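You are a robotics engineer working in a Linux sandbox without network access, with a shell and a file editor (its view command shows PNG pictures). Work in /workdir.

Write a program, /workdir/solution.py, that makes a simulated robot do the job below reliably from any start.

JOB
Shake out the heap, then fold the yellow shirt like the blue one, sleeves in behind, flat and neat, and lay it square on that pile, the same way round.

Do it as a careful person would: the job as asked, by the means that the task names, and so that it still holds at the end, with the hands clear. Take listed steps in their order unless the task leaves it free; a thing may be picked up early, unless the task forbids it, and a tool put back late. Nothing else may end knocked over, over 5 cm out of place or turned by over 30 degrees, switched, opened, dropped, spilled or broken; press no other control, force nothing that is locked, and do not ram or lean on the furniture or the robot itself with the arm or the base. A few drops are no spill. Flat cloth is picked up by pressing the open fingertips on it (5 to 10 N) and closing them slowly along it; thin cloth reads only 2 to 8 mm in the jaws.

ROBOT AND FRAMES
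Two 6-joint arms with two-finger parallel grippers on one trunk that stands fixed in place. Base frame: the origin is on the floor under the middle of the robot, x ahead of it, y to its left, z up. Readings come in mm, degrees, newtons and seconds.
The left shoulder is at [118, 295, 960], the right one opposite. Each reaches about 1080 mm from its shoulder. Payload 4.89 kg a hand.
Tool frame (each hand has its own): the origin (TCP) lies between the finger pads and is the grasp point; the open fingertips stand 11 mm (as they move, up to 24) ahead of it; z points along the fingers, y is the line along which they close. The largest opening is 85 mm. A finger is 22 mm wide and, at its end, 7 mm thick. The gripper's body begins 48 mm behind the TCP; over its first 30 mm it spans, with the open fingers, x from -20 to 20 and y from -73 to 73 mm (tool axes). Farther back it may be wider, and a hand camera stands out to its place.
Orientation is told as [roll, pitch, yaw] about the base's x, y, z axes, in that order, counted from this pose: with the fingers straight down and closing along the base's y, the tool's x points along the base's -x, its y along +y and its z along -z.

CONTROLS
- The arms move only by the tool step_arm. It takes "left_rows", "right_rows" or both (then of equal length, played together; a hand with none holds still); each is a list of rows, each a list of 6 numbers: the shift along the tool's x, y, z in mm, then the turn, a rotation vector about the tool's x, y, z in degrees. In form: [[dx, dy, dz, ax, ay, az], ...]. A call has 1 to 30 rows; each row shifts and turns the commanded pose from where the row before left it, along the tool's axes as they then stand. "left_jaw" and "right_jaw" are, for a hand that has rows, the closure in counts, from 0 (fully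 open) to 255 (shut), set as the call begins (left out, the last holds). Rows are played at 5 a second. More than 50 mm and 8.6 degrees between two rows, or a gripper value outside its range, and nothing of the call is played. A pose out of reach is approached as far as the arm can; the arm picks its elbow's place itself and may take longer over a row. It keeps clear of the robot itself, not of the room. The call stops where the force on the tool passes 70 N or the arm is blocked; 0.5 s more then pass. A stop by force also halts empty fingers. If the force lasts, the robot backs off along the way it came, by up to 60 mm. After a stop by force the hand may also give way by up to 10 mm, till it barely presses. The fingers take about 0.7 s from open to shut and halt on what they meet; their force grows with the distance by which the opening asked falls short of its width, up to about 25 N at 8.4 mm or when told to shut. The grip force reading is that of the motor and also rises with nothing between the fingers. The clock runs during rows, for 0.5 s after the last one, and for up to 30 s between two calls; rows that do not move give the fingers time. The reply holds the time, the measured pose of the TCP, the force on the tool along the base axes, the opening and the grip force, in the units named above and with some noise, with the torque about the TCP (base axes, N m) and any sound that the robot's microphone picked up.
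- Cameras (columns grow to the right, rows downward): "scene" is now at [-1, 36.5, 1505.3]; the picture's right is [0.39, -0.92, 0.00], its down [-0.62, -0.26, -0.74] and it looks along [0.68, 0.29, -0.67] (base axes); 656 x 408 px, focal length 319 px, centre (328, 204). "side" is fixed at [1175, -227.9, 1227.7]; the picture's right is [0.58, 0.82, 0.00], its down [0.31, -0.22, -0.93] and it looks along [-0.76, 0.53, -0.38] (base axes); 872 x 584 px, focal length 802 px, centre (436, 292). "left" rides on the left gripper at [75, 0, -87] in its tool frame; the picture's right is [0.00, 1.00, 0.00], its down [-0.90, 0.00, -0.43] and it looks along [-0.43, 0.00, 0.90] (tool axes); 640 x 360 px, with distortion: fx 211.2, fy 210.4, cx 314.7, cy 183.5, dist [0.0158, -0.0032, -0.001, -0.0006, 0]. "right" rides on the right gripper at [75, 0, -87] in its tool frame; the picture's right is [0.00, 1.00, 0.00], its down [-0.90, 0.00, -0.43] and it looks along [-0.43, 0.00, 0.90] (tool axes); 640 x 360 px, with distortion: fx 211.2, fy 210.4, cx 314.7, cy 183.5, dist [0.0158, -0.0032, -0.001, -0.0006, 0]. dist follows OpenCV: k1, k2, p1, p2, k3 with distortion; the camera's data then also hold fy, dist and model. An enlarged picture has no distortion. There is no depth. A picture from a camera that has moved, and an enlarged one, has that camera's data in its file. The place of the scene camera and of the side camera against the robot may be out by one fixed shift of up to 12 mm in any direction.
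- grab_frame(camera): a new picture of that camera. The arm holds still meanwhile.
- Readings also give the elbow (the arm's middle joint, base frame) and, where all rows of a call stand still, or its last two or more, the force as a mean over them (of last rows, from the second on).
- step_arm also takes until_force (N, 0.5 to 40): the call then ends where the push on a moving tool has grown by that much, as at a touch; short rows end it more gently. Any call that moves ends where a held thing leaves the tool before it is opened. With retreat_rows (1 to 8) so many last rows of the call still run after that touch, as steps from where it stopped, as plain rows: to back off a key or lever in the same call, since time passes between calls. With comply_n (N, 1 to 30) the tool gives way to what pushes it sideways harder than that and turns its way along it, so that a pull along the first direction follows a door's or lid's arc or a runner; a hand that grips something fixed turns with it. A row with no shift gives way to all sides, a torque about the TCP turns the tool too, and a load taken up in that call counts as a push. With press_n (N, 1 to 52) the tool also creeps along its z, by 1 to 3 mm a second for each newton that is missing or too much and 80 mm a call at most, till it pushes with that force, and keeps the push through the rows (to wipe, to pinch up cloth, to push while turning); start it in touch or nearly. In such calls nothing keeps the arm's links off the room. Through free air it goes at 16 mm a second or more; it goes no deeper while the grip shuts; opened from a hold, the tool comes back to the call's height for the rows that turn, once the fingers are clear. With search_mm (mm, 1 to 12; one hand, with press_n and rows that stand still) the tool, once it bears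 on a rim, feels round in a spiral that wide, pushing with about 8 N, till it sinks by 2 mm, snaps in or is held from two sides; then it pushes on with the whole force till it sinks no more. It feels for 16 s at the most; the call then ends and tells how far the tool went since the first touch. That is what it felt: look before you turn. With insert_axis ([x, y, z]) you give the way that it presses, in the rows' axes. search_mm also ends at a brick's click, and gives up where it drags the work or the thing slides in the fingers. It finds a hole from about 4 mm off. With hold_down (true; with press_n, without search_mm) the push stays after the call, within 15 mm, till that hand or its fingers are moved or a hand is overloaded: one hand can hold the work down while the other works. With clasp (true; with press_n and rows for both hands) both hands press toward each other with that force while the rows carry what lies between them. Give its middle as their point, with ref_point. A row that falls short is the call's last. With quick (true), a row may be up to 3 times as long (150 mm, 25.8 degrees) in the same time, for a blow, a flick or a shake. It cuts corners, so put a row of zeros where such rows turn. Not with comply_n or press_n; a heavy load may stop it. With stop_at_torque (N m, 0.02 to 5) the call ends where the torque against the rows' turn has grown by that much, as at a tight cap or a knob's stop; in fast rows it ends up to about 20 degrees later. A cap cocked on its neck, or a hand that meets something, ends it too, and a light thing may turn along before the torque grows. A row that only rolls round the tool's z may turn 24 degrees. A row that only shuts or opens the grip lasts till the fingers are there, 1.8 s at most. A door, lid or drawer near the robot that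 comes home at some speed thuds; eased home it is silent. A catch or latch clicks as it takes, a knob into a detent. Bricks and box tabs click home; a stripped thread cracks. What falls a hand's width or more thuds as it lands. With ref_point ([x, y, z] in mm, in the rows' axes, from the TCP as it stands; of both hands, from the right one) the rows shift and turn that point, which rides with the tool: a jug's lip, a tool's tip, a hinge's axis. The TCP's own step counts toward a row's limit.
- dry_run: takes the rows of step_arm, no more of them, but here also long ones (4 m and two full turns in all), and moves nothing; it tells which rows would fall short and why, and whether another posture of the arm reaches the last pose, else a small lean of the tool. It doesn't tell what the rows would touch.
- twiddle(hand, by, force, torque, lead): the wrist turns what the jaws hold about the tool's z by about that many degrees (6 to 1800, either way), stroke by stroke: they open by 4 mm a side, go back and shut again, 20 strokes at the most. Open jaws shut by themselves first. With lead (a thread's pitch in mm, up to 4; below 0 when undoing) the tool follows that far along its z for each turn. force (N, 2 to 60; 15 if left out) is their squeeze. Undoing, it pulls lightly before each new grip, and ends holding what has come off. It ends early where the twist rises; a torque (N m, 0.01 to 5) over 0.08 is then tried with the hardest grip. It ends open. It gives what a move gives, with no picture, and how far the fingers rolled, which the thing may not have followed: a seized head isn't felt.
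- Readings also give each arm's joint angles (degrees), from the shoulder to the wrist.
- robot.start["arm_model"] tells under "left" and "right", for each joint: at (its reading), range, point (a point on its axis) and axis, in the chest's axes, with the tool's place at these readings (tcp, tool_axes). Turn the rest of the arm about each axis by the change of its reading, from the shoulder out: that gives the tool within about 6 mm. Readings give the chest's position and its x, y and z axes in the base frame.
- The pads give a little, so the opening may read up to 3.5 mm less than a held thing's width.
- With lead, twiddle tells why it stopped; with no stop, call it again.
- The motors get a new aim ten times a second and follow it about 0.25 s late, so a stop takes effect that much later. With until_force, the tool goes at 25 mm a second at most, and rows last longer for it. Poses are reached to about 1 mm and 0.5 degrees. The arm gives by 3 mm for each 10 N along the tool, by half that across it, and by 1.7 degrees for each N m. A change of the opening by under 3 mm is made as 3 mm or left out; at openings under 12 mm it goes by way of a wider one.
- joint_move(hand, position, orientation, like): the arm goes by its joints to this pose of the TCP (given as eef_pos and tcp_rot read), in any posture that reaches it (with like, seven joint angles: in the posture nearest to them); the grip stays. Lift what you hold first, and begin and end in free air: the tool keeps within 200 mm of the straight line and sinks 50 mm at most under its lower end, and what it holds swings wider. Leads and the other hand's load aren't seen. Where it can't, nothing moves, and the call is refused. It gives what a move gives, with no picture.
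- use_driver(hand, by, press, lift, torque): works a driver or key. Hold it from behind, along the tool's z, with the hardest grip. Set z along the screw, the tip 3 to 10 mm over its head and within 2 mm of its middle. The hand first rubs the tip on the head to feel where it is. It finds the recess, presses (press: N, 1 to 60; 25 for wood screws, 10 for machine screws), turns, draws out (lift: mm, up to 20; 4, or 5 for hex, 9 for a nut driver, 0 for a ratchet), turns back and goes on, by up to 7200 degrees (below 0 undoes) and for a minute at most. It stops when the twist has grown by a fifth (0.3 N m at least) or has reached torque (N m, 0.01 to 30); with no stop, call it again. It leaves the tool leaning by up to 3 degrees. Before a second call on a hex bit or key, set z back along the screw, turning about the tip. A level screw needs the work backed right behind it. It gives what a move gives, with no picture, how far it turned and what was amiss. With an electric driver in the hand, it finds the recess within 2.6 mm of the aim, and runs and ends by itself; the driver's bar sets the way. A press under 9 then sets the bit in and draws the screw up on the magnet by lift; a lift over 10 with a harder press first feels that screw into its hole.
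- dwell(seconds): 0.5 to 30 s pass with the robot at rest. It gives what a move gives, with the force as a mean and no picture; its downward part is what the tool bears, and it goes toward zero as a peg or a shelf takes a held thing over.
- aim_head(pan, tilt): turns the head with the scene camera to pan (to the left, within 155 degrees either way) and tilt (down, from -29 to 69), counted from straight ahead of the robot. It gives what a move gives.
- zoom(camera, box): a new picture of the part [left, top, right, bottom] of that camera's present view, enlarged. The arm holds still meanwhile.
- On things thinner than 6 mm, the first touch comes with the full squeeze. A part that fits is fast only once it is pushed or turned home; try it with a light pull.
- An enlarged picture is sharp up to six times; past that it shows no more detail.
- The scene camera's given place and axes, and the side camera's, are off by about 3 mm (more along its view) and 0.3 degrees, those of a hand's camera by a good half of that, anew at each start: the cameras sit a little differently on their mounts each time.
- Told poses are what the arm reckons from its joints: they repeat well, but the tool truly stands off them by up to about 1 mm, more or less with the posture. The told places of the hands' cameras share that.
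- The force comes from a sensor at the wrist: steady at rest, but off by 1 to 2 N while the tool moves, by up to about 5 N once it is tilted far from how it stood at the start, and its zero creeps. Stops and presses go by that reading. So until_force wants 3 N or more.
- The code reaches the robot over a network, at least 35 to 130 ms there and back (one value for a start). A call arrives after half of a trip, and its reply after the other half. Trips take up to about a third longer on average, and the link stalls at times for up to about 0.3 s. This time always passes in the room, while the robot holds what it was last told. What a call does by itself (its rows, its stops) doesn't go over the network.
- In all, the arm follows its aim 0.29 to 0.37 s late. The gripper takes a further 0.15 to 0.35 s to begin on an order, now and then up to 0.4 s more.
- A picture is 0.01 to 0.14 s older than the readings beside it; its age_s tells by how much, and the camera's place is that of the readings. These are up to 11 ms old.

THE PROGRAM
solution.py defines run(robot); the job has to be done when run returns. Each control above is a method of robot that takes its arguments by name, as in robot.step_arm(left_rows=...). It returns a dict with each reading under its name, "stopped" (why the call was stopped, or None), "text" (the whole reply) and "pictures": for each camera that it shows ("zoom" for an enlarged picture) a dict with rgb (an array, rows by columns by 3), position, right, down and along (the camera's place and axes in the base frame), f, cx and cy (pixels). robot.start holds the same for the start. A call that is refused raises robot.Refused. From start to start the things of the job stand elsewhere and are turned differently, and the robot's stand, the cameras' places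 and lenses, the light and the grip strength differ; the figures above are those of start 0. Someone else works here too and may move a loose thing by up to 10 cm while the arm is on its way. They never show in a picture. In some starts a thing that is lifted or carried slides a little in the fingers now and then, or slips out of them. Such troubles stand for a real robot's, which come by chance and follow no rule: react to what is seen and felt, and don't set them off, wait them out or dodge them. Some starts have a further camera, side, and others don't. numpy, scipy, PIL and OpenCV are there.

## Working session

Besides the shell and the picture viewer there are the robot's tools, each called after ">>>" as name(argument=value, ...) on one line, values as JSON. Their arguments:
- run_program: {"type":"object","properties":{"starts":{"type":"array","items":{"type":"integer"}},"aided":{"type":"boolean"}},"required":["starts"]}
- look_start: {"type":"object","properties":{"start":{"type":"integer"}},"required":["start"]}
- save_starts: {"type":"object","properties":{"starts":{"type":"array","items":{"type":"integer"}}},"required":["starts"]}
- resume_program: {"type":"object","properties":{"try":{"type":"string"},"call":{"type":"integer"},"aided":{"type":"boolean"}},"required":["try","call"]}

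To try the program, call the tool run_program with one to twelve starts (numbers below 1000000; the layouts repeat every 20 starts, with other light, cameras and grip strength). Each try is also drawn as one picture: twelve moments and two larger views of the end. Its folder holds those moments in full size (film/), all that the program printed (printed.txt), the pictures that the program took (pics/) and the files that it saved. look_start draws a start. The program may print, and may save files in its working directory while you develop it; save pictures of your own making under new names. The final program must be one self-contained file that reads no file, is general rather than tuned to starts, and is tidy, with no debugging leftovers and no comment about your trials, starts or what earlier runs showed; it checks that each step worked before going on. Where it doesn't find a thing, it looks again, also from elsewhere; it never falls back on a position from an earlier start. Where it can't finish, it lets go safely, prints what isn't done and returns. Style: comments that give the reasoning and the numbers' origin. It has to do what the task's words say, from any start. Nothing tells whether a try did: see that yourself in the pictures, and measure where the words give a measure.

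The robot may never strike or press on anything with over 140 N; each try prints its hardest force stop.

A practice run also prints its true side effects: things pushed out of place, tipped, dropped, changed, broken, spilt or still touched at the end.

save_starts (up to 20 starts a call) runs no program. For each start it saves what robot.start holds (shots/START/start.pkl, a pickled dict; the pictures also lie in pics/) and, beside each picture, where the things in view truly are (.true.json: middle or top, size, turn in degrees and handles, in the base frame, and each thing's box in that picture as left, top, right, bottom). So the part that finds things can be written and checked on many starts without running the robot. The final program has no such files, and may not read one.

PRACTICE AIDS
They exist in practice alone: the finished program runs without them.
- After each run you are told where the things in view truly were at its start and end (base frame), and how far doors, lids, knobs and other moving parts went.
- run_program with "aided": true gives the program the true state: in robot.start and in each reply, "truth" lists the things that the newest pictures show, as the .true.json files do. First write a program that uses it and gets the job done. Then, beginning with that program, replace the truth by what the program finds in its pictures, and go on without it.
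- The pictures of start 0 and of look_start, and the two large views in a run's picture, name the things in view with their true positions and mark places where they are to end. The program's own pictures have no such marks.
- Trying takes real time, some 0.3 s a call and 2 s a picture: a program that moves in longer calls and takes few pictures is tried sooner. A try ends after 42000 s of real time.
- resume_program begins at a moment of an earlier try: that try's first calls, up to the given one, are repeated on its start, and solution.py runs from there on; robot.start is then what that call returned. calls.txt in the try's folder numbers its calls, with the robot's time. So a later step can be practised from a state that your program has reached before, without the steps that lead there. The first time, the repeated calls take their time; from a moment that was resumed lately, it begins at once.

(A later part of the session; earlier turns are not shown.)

View /workdir/v/a.jpg

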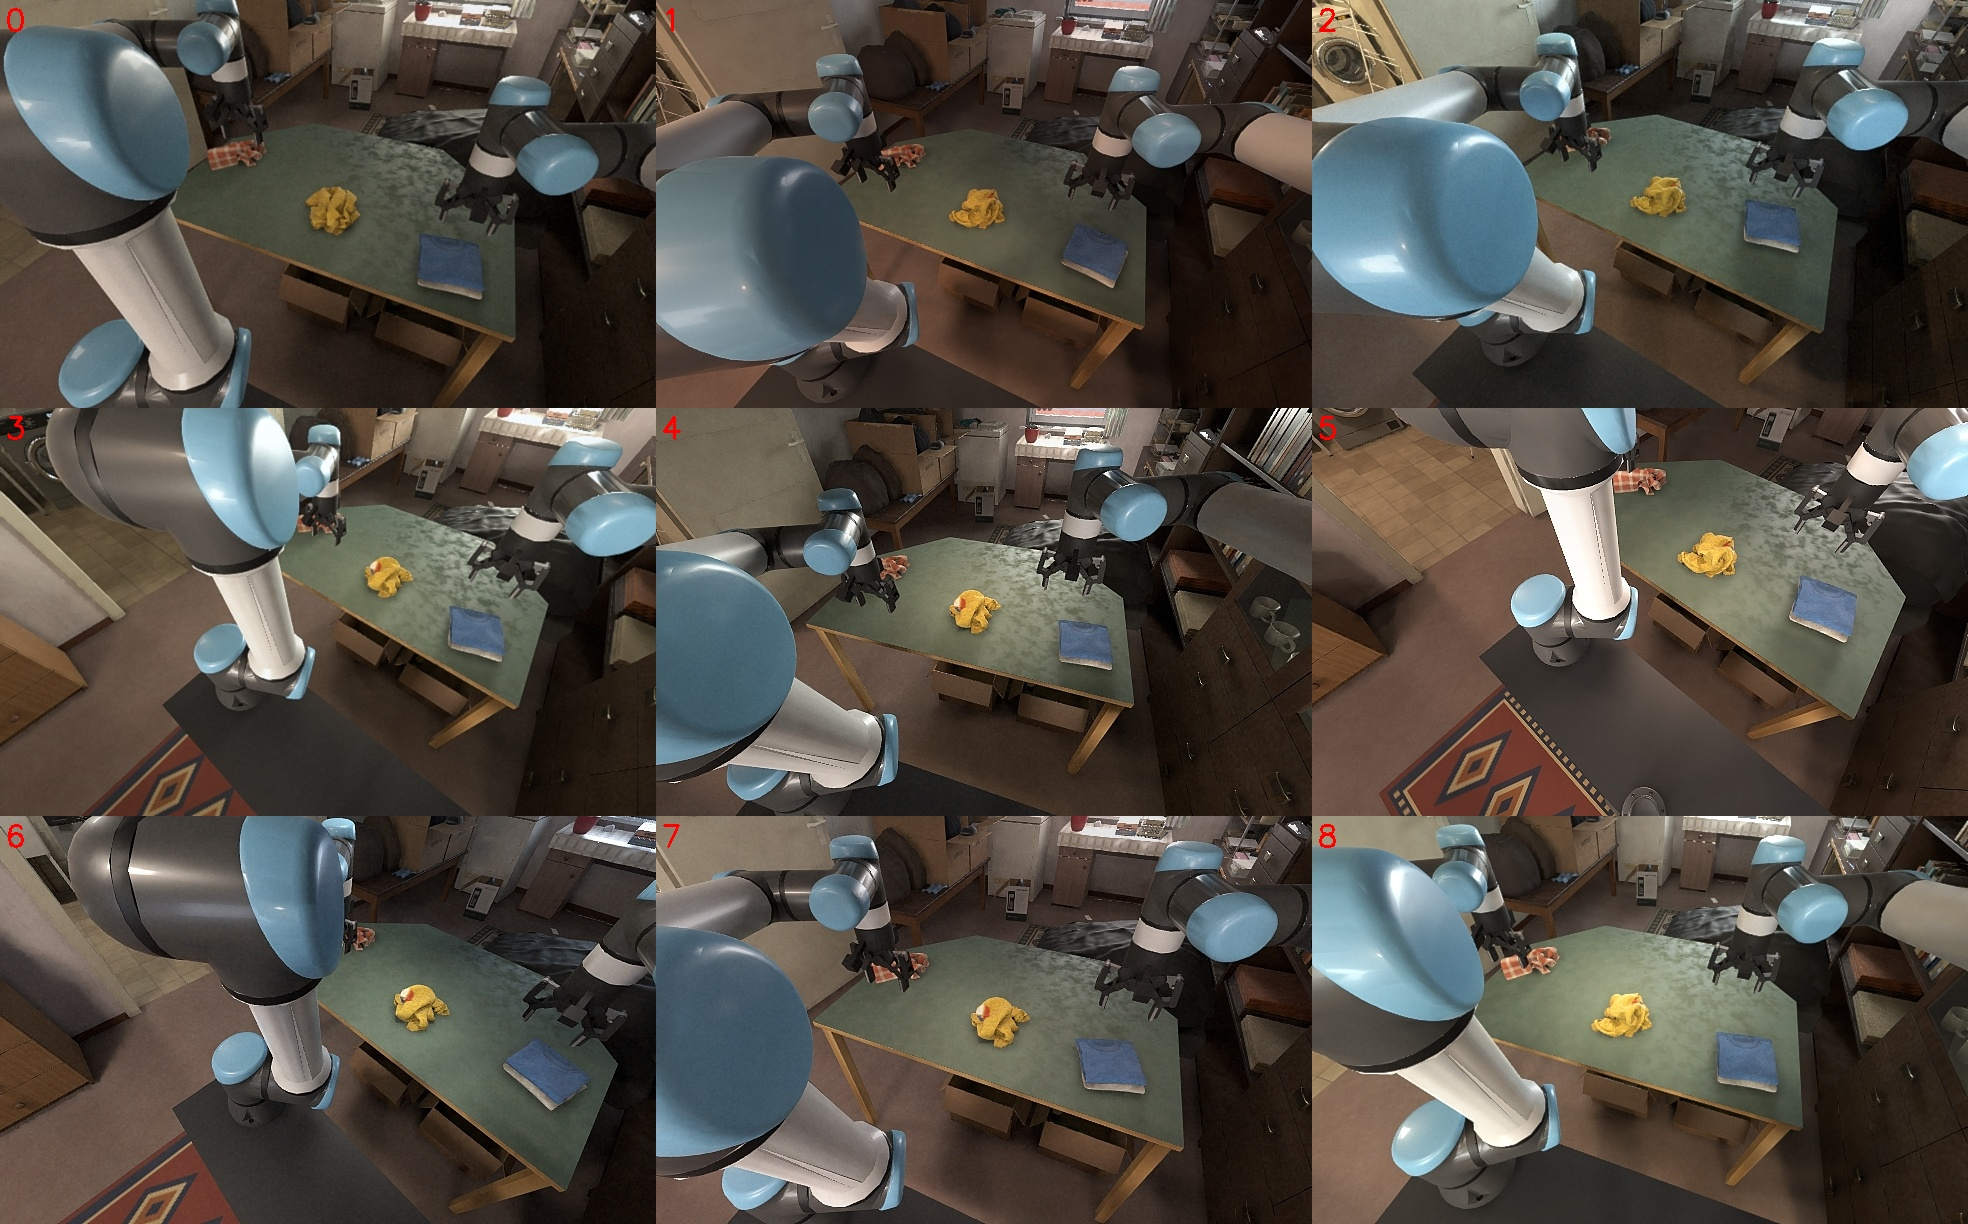

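View /workdir/v/b.jpg

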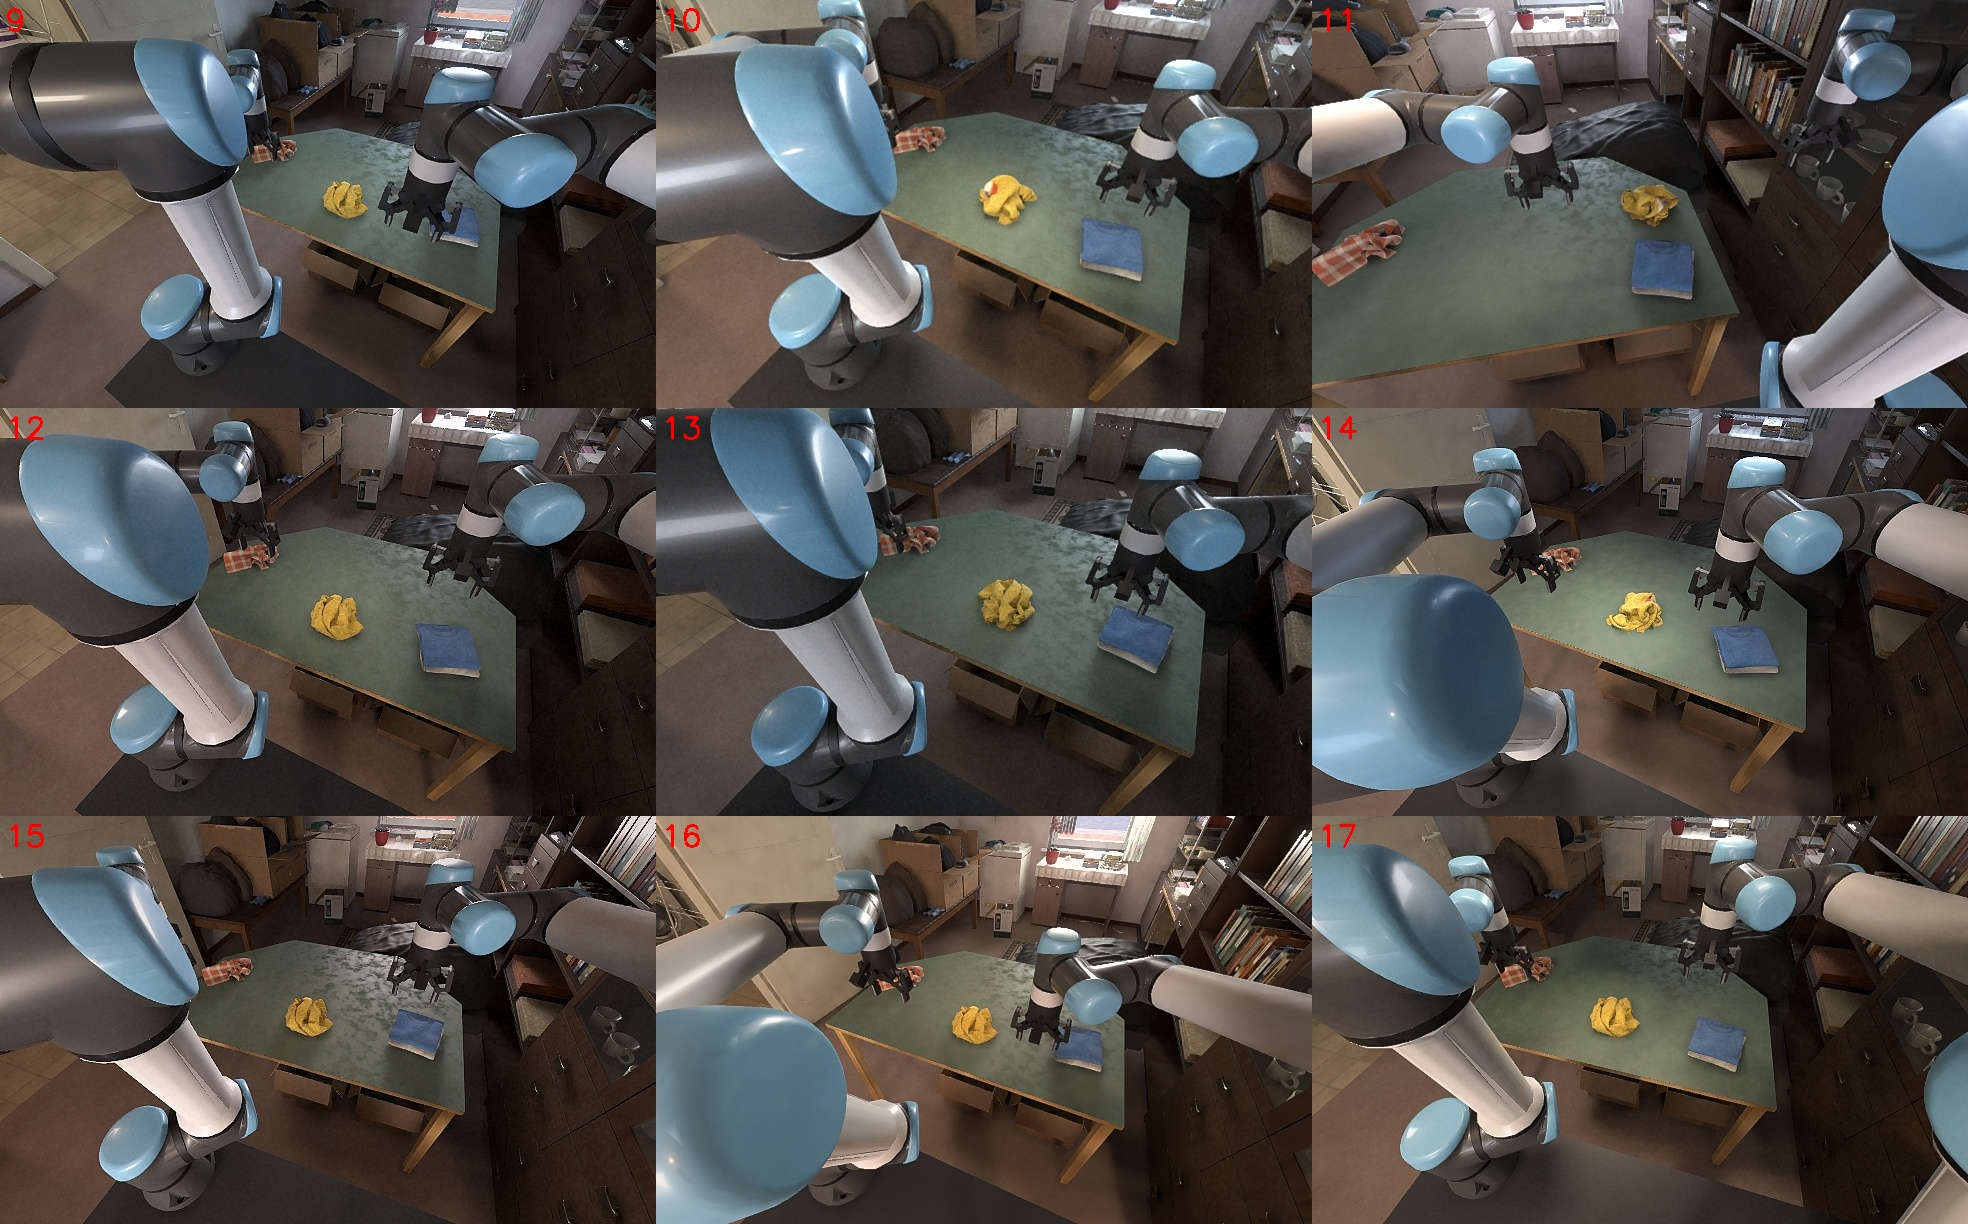

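```bash
cd /workdir && cat > tl.py <<'EOF'
import cv2, numpy as np, json, pickle, glob, os
def load(path):
    p=json.load(open(path.replace('.png','.json')))
    for k in ('position','right','down','along'): p[k]=np.array(p[k],float)
    p['rgb']=cv2.imread(path)[:,:,::-1].copy()
    return p
def project(p,P):
    d=np.asarray(P,float)-p['position']
    z=d@p['along']; x=d@p['right']/z; y=d@p['down']/z
    if p.get('dist') is not None:
        k1,k2,p1,p2,k3=p['dist']; r=np.minimum(x*x+y*y,4); g=1+k1*r+k2*r*r+k3*r**3
        x,y=x*g+2*p1*x*y+p2*(r+2*x*x), y*g+p1*(r+2*y*y)+2*p2*x*y
    u=p['f']*x+p['cx']; v=p.get('fy',p['f'])*y+p['cy']
    return np.stack([np.where(z>0,u,-1e4),np.where(z>0,v,-1e4)],-1)
def ortho(p,z=730,x0=300,x1=1400,y0=-500,y1=1100,s=2.5,grid=True):
    xs=np.arange(x1,x0,-s); ys=np.arange(y1,y0,-s)
    X,Y=np.meshgrid(xs,ys,indexing='ij')
    uv=project(p,np.stack([X,Y,X*0+z],-1)).astype(np.float32)
    im=cv2.remap(np.ascontiguousarray(p['rgb'][:,:,::-1]),uv[...,0],uv[...,1],cv2.INTER_LINEAR)
    if grid:
        for x in range(int(np.ceil(x0/100))*100,x1,100):
            for y in range(int(np.ceil(y0/100))*100,y1,100):
                cv2.drawMarker(im,(int((y1-y)/s),int((x1-x)/s)),(255,255,255),0,4)
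            cv2.putText(im,str(x),(0,int((x1-x)/s)),0,.35,(0,255,255))
        for y in range(int(np.ceil(y0/100))*100,y1,100): cv2.putText(im,str(y),(int((y1-y)/s)-10,im.shape[0]-3),0,.35,(0,255,255))
    return im
def sheet(ims,n,out,w=None,labels=None):
    if w: ims=[cv2.resize(i,(w,int(i.shape[0]*w/i.shape[1])),interpolation=cv2.INTER_AREA) for i in ims]
    H=max(i.shape[0] for i in ims); W=max(i.shape[1] for i in ims)
    r=(len(ims)+n-1)//n; S=np.zeros((r*H,n*W,3),np.uint8)
    for k,i in enumerate(ims):
        S[k//n*H:k//n*H+i.shape[0],k%n*W:k%n*W+i.shape[1]]=i
        if labels: cv2.putText(S,str(labels[k]),(k%n*W+30,k//n*H+16),0,.55,(0,0,255),2)
    cv2.imwrite(out,S)
EOF
python3 -c "
from tl import *
ims=[]
L=[0,1,5,8,9,11]
for i in L:
    im=ortho(load(f'shots/{i}/pics/000_scene.png'))
    for c in ((60,420),(60,-420)): cv2.circle(im,(int((1100-c[1])/2.5),int((1400-c[0])/2.5)),int(915/2.5),(0,0,255))
    ims.append(im)
sheet(ims,3,'v/a.jpg',labels=L)
"
```

```text
(no output)
```

View /workdir/v/a.jpg

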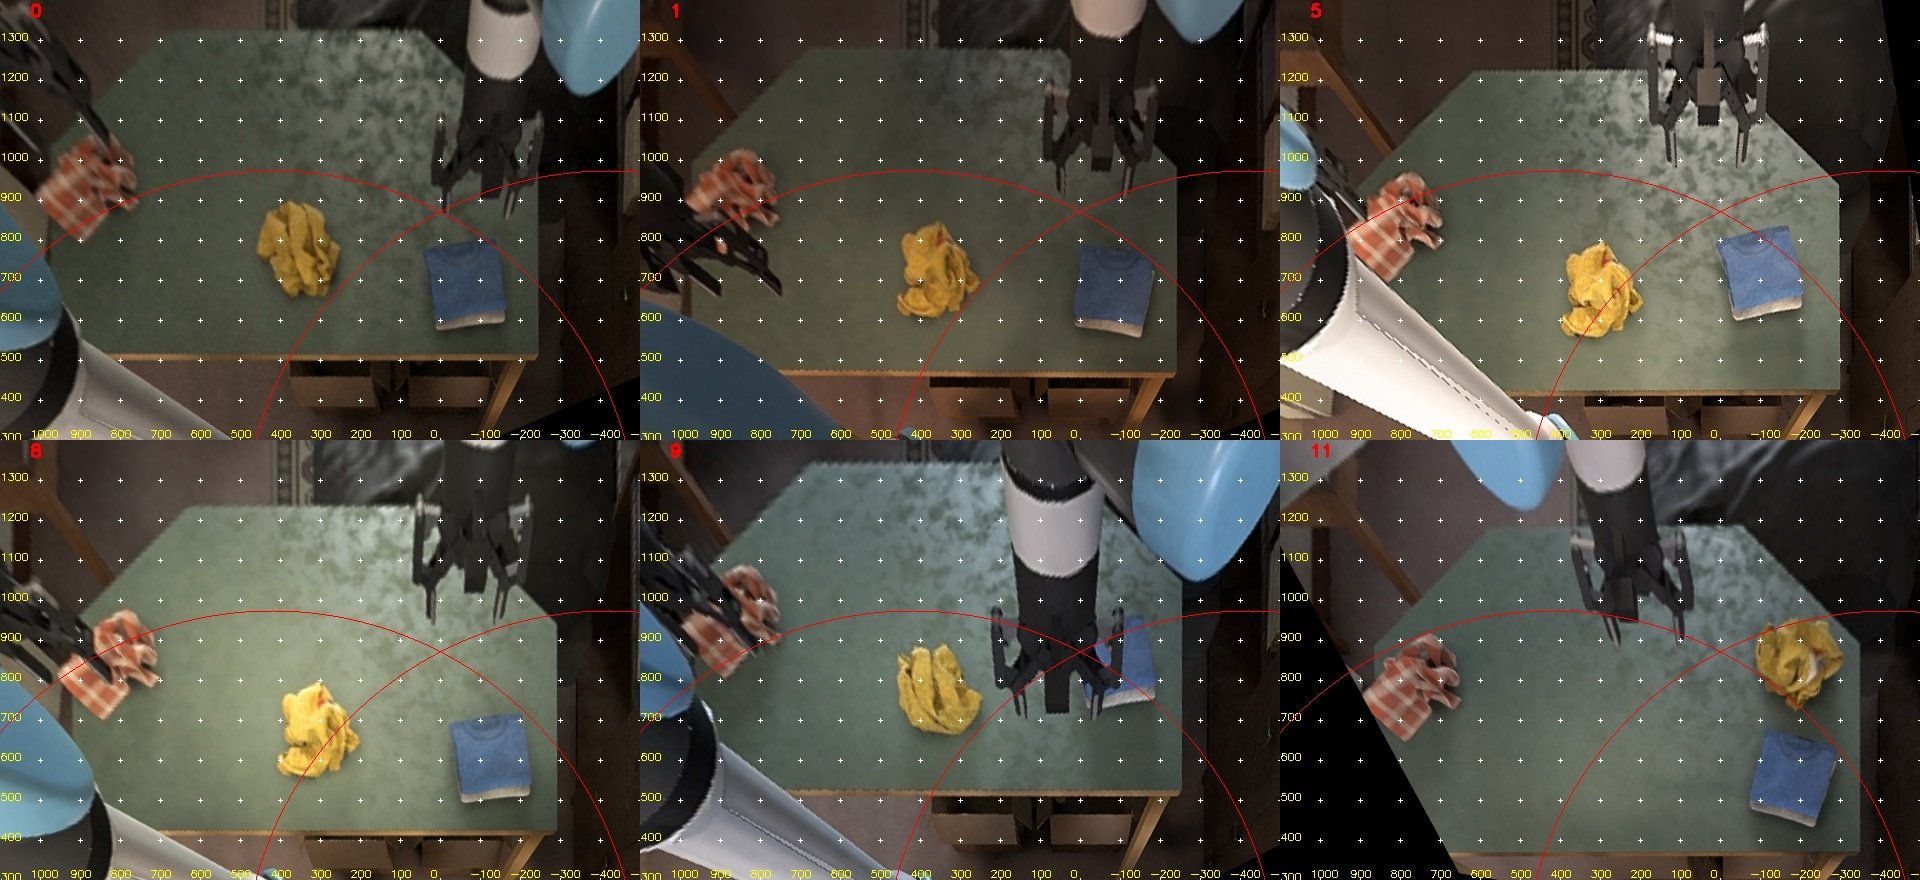

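```bash
cd /workdir && which gcc g++ cc clang tcc rustc go; python3 --version; python3 -c "import numba" ; python3 -c "import torch"; python3 -c "import matplotlib"; ls $(python3 -c "import numpy,os;print(os.path.dirname(os.path.dirname(numpy.__file__)))")
mkdir -p exp && cat > exp/base.py <<'EOF'
import time
import numpy as np
import cv2
from scipy.spatial.transform import Rotation as Rot

DOWN = np.diag([-1.0, 1.0, -1.0])
HANDS = ("left", "right")
def vec(*a): return np.array(a, float)
def unit(v):
    v = np.asarray(v, float); return v / max(np.linalg.norm(v), 1e-9)
def turn(axis, deg): return Rot.from_rotvec(unit(axis) * np.radians(deg)).as_matrix()
def tool(yaw=0.0, lean=0.0, heading=0.0):
    h = np.radians(heading)
    return turn((np.sin(h), -np.cos(h), 0), lean) @ turn((0, 0, 1), yaw) @ DOWN

class Rig:
    def __init__(s, robot):
        s.robot = robot; s.last = robot.start; s.cmd = {}; s.t0=time.time(); s.n=0
        for h in HANDS: s.cmd[h] = s.pose(h)
    def pose(s, h):
        return vec(*s.last[h + "_eef_pos"]), Rot.from_euler("xyz", s.last[h + "_tcp_rot"], degrees=True).as_matrix() @ DOWN
    def log(s, tag, hands=HANDS):
        r=s.last
        print(f"#{s.n} {tag} t={r['clock']:.1f} real={time.time()-s.t0:.0f} stop={r['stopped']}", *[f"| {h[0]} {r[h+'_eef_pos']} {r[h+'_tcp_rot']} F{r[h+'_ft_force']} w{r[h+'_gripper_width']} g{r[h+'_grasp_force']}" for h in hands], flush=True)
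    def play(s, poses, jaw=None, sync=False, **kw):
        n = max(len(p) for p in poses.values())
        for i in range(0, n, 30):
            args = dict(kw)
            for h, ps in poses.items():
                ps = list(ps) + [ps[-1]] * (n - len(ps))
                p, R = s.cmd[h]; rows = []
                for q, Q in ps[i:i + 30]:
                    rows.append([float(x) for x in (*(R.T @ (q - p)), *Rot.from_matrix(R.T @ Q).as_rotvec(degrees=True))])
                    p, R = q, Q
                s.cmd[h] = (p, R); args[h + "_rows"] = rows
                if jaw and h in jaw: args[h + "_jaw"] = int(jaw[h])
            s.last = s.robot.step_arm(**args); s.n+=1
            s.log(f"step {jaw or ''} {kw or ''}", list(poses))
            if s.last["stopped"] or sync:
                for h in poses: s.cmd[h] = s.pose(h)
            if s.last["stopped"]: break
        return s.last
    def go(s, speed=240, jaw=None, rest=0, **kw):
        ways = {h: kw.pop(h) for h in HANDS if h in kw}
        ways = {h: w if isinstance(w, list) else [w] for h, w in ways.items()}
        out = {h: [] for h in ways}; at = {h: s.cmd[h] for h in ways}
        quick = speed > 250
        for k in range(max(len(w) for w in ways.values())):
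            to = {}
            for h, w in ways.items():
                q, Q = w[min(k, len(w) - 1)]
                to[h] = (vec(*q), at[h][1] if Q is None else Q)
            rv = {h: Rot.from_matrix(at[h][1].T @ to[h][1]).as_rotvec() for h in ways}
            n = int(np.ceil(max(max(np.linalg.norm(to[h][0] - at[h][0]) / (speed / 5), np.degrees(np.linalg.norm(rv[h])) / (22 if quick else 8.4), 1e-3) for h in ways)))
            for h in ways:
                out[h] += [(at[h][0] + (to[h][0] - at[h][0]) * t, at[h][1] @ Rot.from_rotvec(rv[h] * t).as_matrix()) for t in np.arange(1, n + 1) / n]
            at = to
        for h in ways: out[h] += [out[h][-1]] * rest
        if quick: kw["quick"] = True
        return s.play(out, jaw, **kw)
    def jaws(s, n=1, **kw):
        jaw = {h: kw.pop(h) for h in HANDS if h in kw}
        return s.play({h: [s.cmd[h]] * n for h in jaw}, jaw, **kw)
    def frame(s, cam):
        r = s.robot.grab_frame(camera=cam); s.n+=1; s.seen(r); return r["pictures"][cam]
    def zoom(s, cam, box):
        r = s.robot.zoom(camera=cam, box=[int(b) for b in box]); s.n+=1; s.seen(r); return r["pictures"]["zoom"]
    def head(s, pan, tilt):
        r = s.robot.aim_head(pan=pan, tilt=tilt); s.n+=1; s.last=r; s.log('head',[]); s.seen(r); return r
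    def seen(s, r):
        t = r.get("truth")
        if t:
            for o in (t["things"] if isinstance(t, dict) else t):
                if o["name"] == "yellow shirt":
                    s.shirt = o; print("   #",s.n,"shirt", {k: o[k] for k in o if k not in ("name", "box")})

def project(p,P):
    d=np.asarray(P,float)-p['position']
    z=d@p['along']; x=d@p['right']/z; y=d@p['down']/z
    if p.get('dist') is not None:
        k1,k2,p1,p2,k3=p['dist']; r=np.minimum(x*x+y*y,4); g=1+k1*r+k2*r*r+k3*r**3
        x,y=x*g+2*p1*x*y+p2*(r+2*x*x), y*g+p1*(r+2*y*y)+2*p2*x*y
    u=p['f']*x+p['cx']; v=p.get('fy',p['f'])*y+p['cy']
    return np.stack([np.where(z>0,u,-1e4),np.where(z>0,v,-1e4)],-1)
EOF
cat > exp/e1.py <<'EOF'

def run(robot):
    g = Rig(robot); g.seen(robot.start)
    r=g.go(left=((450,750,1100),tool()), right=((640,-60,900),tool(0,-25,0)),speed=500)
    print(r['text'], list(r['pictures']), list(r))
    g.frame('right')
    g.go(right=((450,-330,1100),tool()),speed=500)
    r=g.head(20,47); print(list(r['pictures']))
    p=g.frame('scene')
    for P in ((675,-61,780),(749,329,753)):
        u,v=project(p,P); z=g.zoom('scene',(u-60,v-45,u+60,v+45)); print({k:(x if k!='rgb' else x.shape) for k,x in z.items()})
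    c=vec(*g.shirt['centre'])
    g.go(left=[((c[0],c[1],900),tool()),((c[0],c[1],810),None)],speed=500,jaw={'left':100})
    r=g.go(left=((c[0],c[1],735),None),speed=25,until_force=5)
    print(r['text'])
    r=g.jaws(left=255); print(r['text'])
    g.go(left=((c[0],c[1],1000),None)); g.frame('left')
    g.go(left=((650,250,1300),None),rest=3); g.frame('left')
    g.head(20,30); g.frame('scene')
    p,R=g.cmd['left']
    g.play({'left':[(p+vec(0,0,d),R) for d in (-140,-140,0,0,-140,-140,0,0,0,0)]},quick=True)
    g.frame('scene')
    g.go(left=[((650,150,950),None),((650,550,780),None)]); 
    g.jaws(left=0)
    g.go(left=[((650,550,900),None),((450,750,1100),tool())],speed=500)
    g.head(25,47); g.frame('scene')
    g.zoom('scene',(200,110,456,300))
EOF
cat exp/base.py exp/e1.py > solution.py
```

```text
Python 3.13.15
OpenGL
PIL
__pycache__
absl
absl_py-2.2.2.dist-info
etils
etils-1.12.0.dist-info
fsspec
fsspec-2024.12.0.dist-info
glfw
glfw-2.10.0.dist-info
importlib_resources
importlib_resources-6.4.4.dist-info
mujoco
mujoco-3.10.0.dist-info
mujoco.libs
numpy
numpy-2.3.5.dist-info
numpy.libs
pillow-12.3.0.dist-info
pillow.libs
pyopengl-3.1.10.dist-info
scipy
scipy-1.16.1.dist-info
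scipy.libs
typing_extensions-4.15.0.dist-info
typing_extensions.py
zipp
zipp-3.21.0.dist-info
which: no gcc in (/usr/local/sbin:/usr/local/bin:/usr/sbin:/usr/bin:/sbin:/bin)
which: no g++ in (/usr/local/sbin:/usr/local/bin:/usr/sbin:/usr/bin:/sbin:/bin)
which: no cc in (/usr/local/sbin:/usr/local/bin:/usr/sbin:/usr/bin:/sbin:/bin)
which: no clang in (/usr/local/sbin:/usr/local/bin:/usr/sbin:/usr/bin:/sbin:/bin)
which: no tcc in (/usr/local/sbin:/usr/local/bin:/usr/sbin:/usr/bin:/sbin:/bin)
which: no rustc in (/usr/local/sbin:/usr/local/bin:/usr/sbin:/usr/bin:/sbin:/bin)
which: no go in (/usr/local/sbin:/usr/local/bin:/usr/sbin:/usr/bin:/sbin:/bin)
Traceback (most recent call last):
  File "<string>", line 1, in <module>
    import numba
ModuleNotFoundError: No module named 'numba'
Traceback (most recent call last):
  File "<string>", line 1, in <module>
    import torch
ModuleNotFoundError: No module named 'torch'
Traceback (most recent call last):
  File "<string>", line 1, in <module>
    import matplotlib
ModuleNotFoundError: No module named 'matplotlib'
```

>>> run_program(starts=[0], aided=true)

```text
start 0: the program ran to its end; ended at 33 s after 24 calls; force stops 0; side effects: none; picture: runs/002_start0/film.png
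truly, at the start (base frame, mm): yellow shirt middle [749.0, 329.0, 753.0], its own corners (two of the hem, then the upper outer ends) [[662.0, 290.0, 732.0], [659.0, 359.0, 733.0], [748.0, 403.0, 743.0], [812.0, 296.0, 735.0]], the middle of its top edge [771.0, 384.0, 732.0], 20% lying open; folded blue shirt middle [675.0, -61.0, 768.0], turned -80.0 degrees; folded white shirt middle [668.0, -57.0, 743.0], turned -82.0 degrees
truly, at the end (base frame, mm): yellow shirt middle [664.0, 477.0, 748.0], its own corners (two of the hem, then the upper outer ends) [[730.0, 425.0, 733.0], [555.0, 352.0, 736.0], [626.0, 484.0, 731.0], [745.0, 383.0, 747.0]], the middle of its top edge [685.0, 429.0, 732.0], 27% lying open; china cabinet right door middle [401.0, -608.0, 1127.0], turned to 0.0 degrees (shut 0.0, open 100.0)
truly, parts that move: china cabinet right door turns from 0 (shut) to 100 (open) degrees: 0 at the start, 0 to 0 on the way, 0 at the end
'centre': [662.0, 251.0, 1187.0], 'corners': [[736.0, 199.0, 1125.0], [721.0, 311.0, 1128.0], [576.0, 292.0, 1067.0], [576.0, 236.0, 1226.0]], 'top_z': 1317.0, 'own_corners': [[716.0, 281.0, 958.0], [581.0, 295.0, 1058.0], [644.0, 291.0, 1180.0], [723.0, 203.0, 1120.0]], 'lies_open': 0.11, 'neck': [714.0, 316.0, 1130.0]}
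   # 16 shirt {'centre': [662.0, 251.0, 1187.0], 'corners': [[741.0, 206.0, 1127.0], [714.0, 317.0, 1130.0], [574.0, 289.0, 1067.0], [576.0, 236.0, 1226.0]], 'top_z': 1317.0, 'own_corners': [[713.0, 283.0, 958.0], [579.0, 292.0, 1058.0], [644.0, 291.0, 1180.0], [721.0, 202.0, 1120.0]], 'lies_open': 0.11, 'neck': [714.0, 317.0, 1130.0]}
#17 step  {'quick': True} t=23.5 real=567 stop=None | l [652.4, 250.4, 1300.2] [0.1, 0.0, -0.1] F[0.3, 0.4, -1.5] w12.7 g22.3
   # 18 shirt {'centre': [662.0, 249.0, 1186.0], 'corners': [[742.0, 203.0, 1128.0], [722.0, 311.0, 1128.0], [575.0, 293.0, 1056.0], [577.0, 237.0, 1225.0]], 'top_z': 1317.0, 'own_corners': [[717.0, 273.0, 955.0], [575.0, 289.0, 1057.0], [644.0, 291.0, 1180.0], [721.0, 200.0, 1120.0]], 'lies_open': 0.11, 'neck': [714.0, 315.0, 1129.0]}
#19 step   t=28.0 real=760 stop=None | l [650.8, 550.8, 780.6] [0.0, 0.0, -0.1] F[0.3, -0.3, 0.3] w12.7 g22.5
#20 step {'left': 0}  t=29.8 real=811 stop=None | l [650.4, 551.0, 780.5] [0.0, 0.0, -0.2] F[0.2, 0.2, -0.3] w85.3 g0.1
#21 step  {'quick': True} t=31.9 real=838 stop=None | l [452.3, 750.3, 1101.9] [0.1, 0.2, -0.2] F[0.2, -0.3, -0.1] w85.3 g0.0
#22 head t=33.2 real=841 stop=None
   # 22 shirt {'centre': [664.0, 477.0, 748.0], 'corners': [[702.0, 573.0, 760.0], [596.0, 559.0, 772.0], [552.0, 352.0, 734.0], [759.0, 387.0, 747.0]], 'top_z': 797.0, 'own_corners': [[730.0, 425.0, 733.0], [555.0, 352.0, 736.0], [626.0, 484.0, 731.0], [745.0, 383.0, 747.0]], 'lies_open': 0.27, 'neck': [685.0, 429.0, 732.0]}
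   # 23 shirt {'centre': [664.0, 477.0, 748.0], 'corners': [[702.0, 573.0, 760.0], [596.0, 559.0, 772.0], [552.0, 352.0, 734.0], [759.0, 387.0, 747.0]], 'top_z': 797.0, 'own_corners': [[730.0, 425.0, 733.0], [555.0, 352.0, 736.0], [626.0, 484.0, 731.0], [745.0, 383.0, 747.0]], 'lies_open': 0.27, 'neck': [685.0, 429.0, 732.0]}
   # 24 shirt {'centre': [664.0, 477.0, 748.0], 'corners': [[702.0, 573.0, 760.0], [596.0, 559.0, 772.0], [552.0, 352.0, 734.0], [759.0, 387.0, 747.0]], 'top_z': 797.0, 'own_corners': [[730.0, 425.0, 733.0], [555.0, 352.0, 736.0], [626.0, 484.0, 731.0], [745.0, 383.0, 747.0]], 'lies_open': 0.27, 'neck': [685.0, 429.0, 732.0]}
```

```bash
cd /workdir; ls runs/* runs/002_start0/*; grep -v shirt runs/002_start0/printed.txt | cut -c1-400; cat runs/002_start0/calls.txt | head -5
```

```text
runs/002_start0/calls.txt
runs/002_start0/film.png
runs/002_start0/printed.txt
runs/002_start0/solution.py

runs/002_start0:
calls.txt
film
film.png
pics
printed.txt
solution.py

runs/002_start0/film:
00_0s.png
01_6s.png
02_6s.png
03_6s.png
04_11s.png
05_19s.png
06_20s.png
07_24s.png
08_30s.png
09_30s.png
10_33s.png
11_33s.png

runs/002_start0/pics:
000_left.json
000_left.png
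000_right.json
000_right.png
000_scene.json
000_scene.png
000_side.json
000_side.png
002_right.json
002_right.png
006_scene.json
006_scene.png
007_zoom.json
007_zoom.png
008_zoom.json
008_zoom.png
014_left.json
014_left.png
017_left.json
017_left.png
019_scene.json
019_scene.png
021_scene.json
021_scene.png
027_scene.json
027_scene.png
028_zoom.json
028_zoom.png
#1 step  {'quick': True} t=2.0 real=4 stop=None | l [449.7, 749.8, 1100.0] [0.1, 0.0, 0.1] F[0.1, -0.3, -0.1] w85.3 g0.0 | r [640.2, -60.3, 899.5] [-0.2, 24.9, 0.0] F[-0.4, 0.5, 0.6] w85.3 g0.0
clock: 2.0
left_eef_pos: [449.7, 749.8, 1100.0]
left_tcp_rot: [0.1, 0.0, 0.1]
left_ft_force: [0.1, -0.3, -0.1]
left_torque: [0.05, 0.01, 0.0]
left_gripper_width: 85.3
left_grasp_force: 0.0
left_joint angles: [-55.4, 0.4, 0.0, 95.9, 96.3, 90.0, -55.3]
left_elbow: [67.1, 418.0, 1384.9]
right_eef_pos: [640.2, -60.3, 899.5]
right_tcp_rot: [-0.2, 24.9, 0.0]
right_ft_force: [-0.4, 0.5, 0.6]
right_torque: [-0.1, -0.09, 0.01]
right_gripper_width: 85.3
right_grasp_force: 0.0
right_joint angles: [17.9, 43.4, 0.0, 62.8, 82.3, 82.7, 16.3]
right_elbow: [336.0, -324.1, 1269.0]
left joints allow a turn about the tool's z of: [120.0, -230.0]
right joints allow a turn about the tool's z of: [150.0, -190.0]
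chest position: [-0.2, 0.0, 960.2]
chest axes: [[1.0, 0.0, -0.0001], [0.0, 1.0, 0.0], [0.0001, 0.0, 1.0]]
head pan, tilt: [23.2, 42.1] [] ['stopped', 'text', 'clock', 'left_eef_pos', 'left_tcp_rot', 'left_ft_force', 'left_torque', 'left_gripper_width', 'left_grasp_force', 'left_joint angles', 'left_elbow', 'right_eef_pos', 'right_tcp_rot', 'right_ft_force', 'right_torque', 'right_gripper_width', 'right_grasp_force', 'right_joint angles', 'right_elbow', "left joints allow a turn about the tool's z of",
#3 step  {'quick': True} t=4.6 real=11 stop=None | r [450.3, -329.5, 1099.7] [0.0, 0.1, 0.0] F[0.2, 0.4, 0.1] w85.3 g0.0
#4 head t=5.8 real=13 stop=None
[]
{'position': array([  -3.3,   30.3, 1497.7]), 'right': array([ 0.3439, -0.939 ,  0.    ]), 'down': array([-0.6851, -0.2509, -0.6839]), 'along': array([ 0.6422,  0.2352, -0.7296]), 'f': 1448.1, 'cx': -161.6, 'cy': 131.5, 'age_s': 0.045, 'rgb': (408, 656, 3)}
{'position': array([  -3.3,   30.3, 1497.7]), 'right': array([ 0.3439, -0.939 ,  0.    ]), 'down': array([-0.6851, -0.2509, -0.6839]), 'along': array([ 0.6422,  0.2352, -0.7296]), 'f': 1448.1, 'cx': 359.7, 'cy': 312.8, 'age_s': 0.022, 'rgb': (408, 656, 3)}
#8 step {'left': 100} {'quick': True} t=8.3 real=27 stop=None | l [748.2, 327.4, 811.2] [0.1, 0.2, 0.1] F[0.1, -0.1, -0.3] w52.5 g0.1
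#9 step  {'until_force': 5} t=11.3 real=98 stop=stopped in row 12 (left hand): the force on the tool changed by as much as was asked; the commanded pose now lies on the row's line, as far along as the tool got | l [748.9, 328.3, 762.2] [-0.1, -0.3, 0.1] F[0.4, 0.3, 2.6] w51.5 g1.8
clock: 11.3
left_eef_pos: [748.9, 328.3, 762.2]
left_tcp_rot: [-0.1, -0.3, 0.1]
left_ft_force: [0.4, 0.3, 2.6]
left_torque: [-0.06, -0.04, 0.01]
left_gripper_width: 51.5
left_grasp_force: 1.8
left_joint angles: [-3.6, 43.4, 0.0, 89.2, 132.9, 89.9, -3.5]
left_elbow: [352.0, 431.2, 1268.9]
right_eef_pos: [450.9, -330.2, 1099.9]
right_tcp_rot: [0.1, 0.1, 0.0]
right_ft_force: [0.3, -0.3, -0.1]
right_torque: [0.02, 0.03, 0.0]
right_gripper_width: 85.3
right_grasp_force: 0.1
right_joint angles: [-6.6, -15.4, 0.0, 109.4, 93.9, 90.0, -6.6]
right_elbow: [-51.1, -399.9, 1370.1]
left joints allow a turn about the tool's z of: [170.0, -170.0]
chest position: [-0.2, 0.0, 960.2]
chest axes: [[1.0, 0.0, 0.0001], [0.0, 1.0, 0.0], [-0.0001, 0.0, 1.0]]
head pan, tilt: [20.1, 46.9]
stopped in row 12 (left hand): the force on the tool changed by as much as was asked; the commanded pose now lies on the row's line, as far along as the tool got
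#10 step {'left': 255}  t=14.2 real=207 stop=None | l [749.6, 329.3, 764.8] [-0.2, -0.2, -0.1] F[0.8, 1.1, 7.2] w13.5 g24.5
clock: 14.2
left_eef_pos: [749.6, 329.3, 764.8]
left_tcp_rot: [-0.2, -0.2, -0.1]
left_ft_force: [0.8, 1.1, 7.2]
left_mean force: [0.45, 0.51, 5.88]
left_torque: [-0.01, 0.0, -0.01]
left_gripper_width: 13.5
left_grasp_force: 24.5
left_joint angles: [-3.7, 43.3, 0.0, 88.9, 132.3, 89.8, -3.8]
left_elbow: [351.0, 432.0, 1268.9]
right_eef_pos: [450.7, -330.2, 1099.9]
right_tcp_rot: [0.1, 0.1, 0.0]
right_ft_force: [0.0, -0.1, -0.1]
right_mean force: [0.29, -0.18, 0.0]
right_torque: [0.0, 0.0, 0.01]
right_gripper_width: 85.3
right_grasp_force: 0.0
right_joint angles: [-6.6, -15.4, 0.0, 109.4, 93.9, 90.0, -6.6]
right_elbow: [-51.1, -399.9, 1370.1]
left joints allow a turn about the tool's z of: [170.0, -170.0]
chest position: [-0.4, -0.1, 960.2]
chest axes: [[1.0, 0.0, 0.0002], [0.0, 1.0, 0.0001], [-0.0002, -0.0001, 1.0]]
head pan, tilt: [20.1, 46.9]
#11 step   t=15.9 real=280 stop=None | l [749.6, 329.4, 1000.2] [-0.3, 0.2, -0.1] F[0.2, -0.1, -0.9] w12.7 g22.4
#13 step   t=18.8 real=391 stop=None | l [653.1, 250.8, 1299.8] [0.1, 0.0, -0.1] F[0.5, 0.1, -1.1] w12.7 g22.4
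#15 head t=20.3 real=443 stop=None
#17 step  {'quick': True} t=23.5 real=567 stop=None | l [652.4, 250.4, 1300.2] [0.1, 0.0, -0.1] F[0.3, 0.4, -1.5] w12.7 g22.3
#19 step   t=28.0 real=760 stop=None | l [650.8, 550.8, 780.6] [0.0, 0.0, -0.1] F[0.3, -0.3, 0.3] w12.7 g22.5
#20 step {'left': 0}  t=29.8 real=811 stop=None | l [650.4, 551.0, 780.5] [0.0, 0.0, -0.2] F[0.2, 0.2, -0.3] w85.3 g0.1
#21 step  {'quick': True} t=31.9 real=838 stop=None | l [452.3, 750.3, 1101.9] [0.1, 0.2, -0.2] F[0.2, -0.3, -0.1] w85.3 g0.0
#22 head t=33.2 real=841 stop=None
1 2.0 s step_arm
2 2.1 s grab_frame
3 4.6 s step_arm
4 5.8 s aim_head
5 5.9 s grab_frame
```

View /workdir/runs/002_start0/film.png

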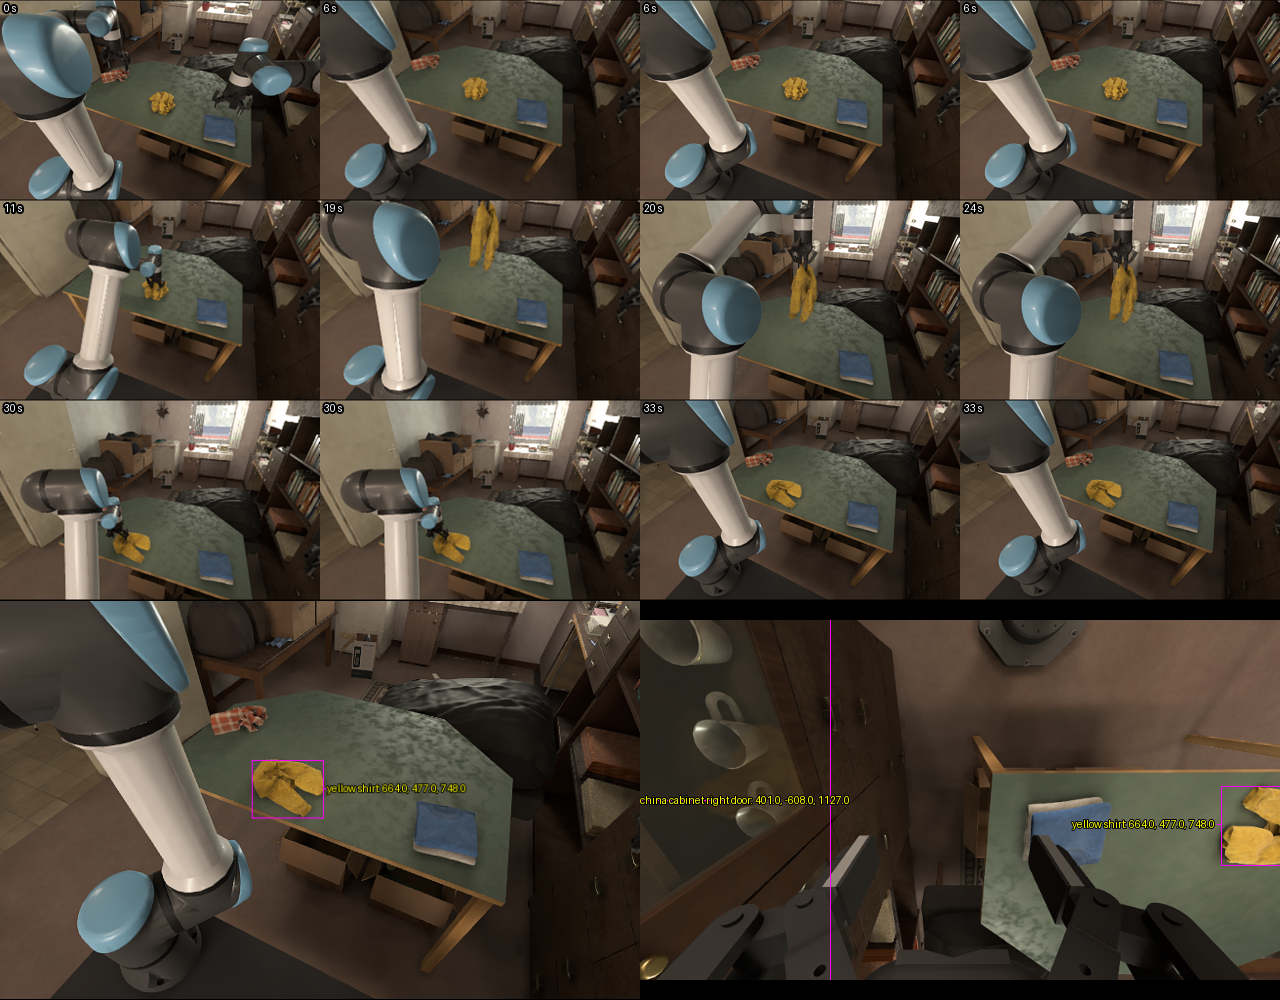

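```bash
cd /workdir && python3 -c "
from tl import *
d='runs/002_start0/pics/'
sheet([cv2.imread(d+n+'.png') for n in ('002_right','007_zoom','008_zoom','014_left','019_scene','028_zoom')],3,'v/a.jpg')"
```

```text
(no output)
```

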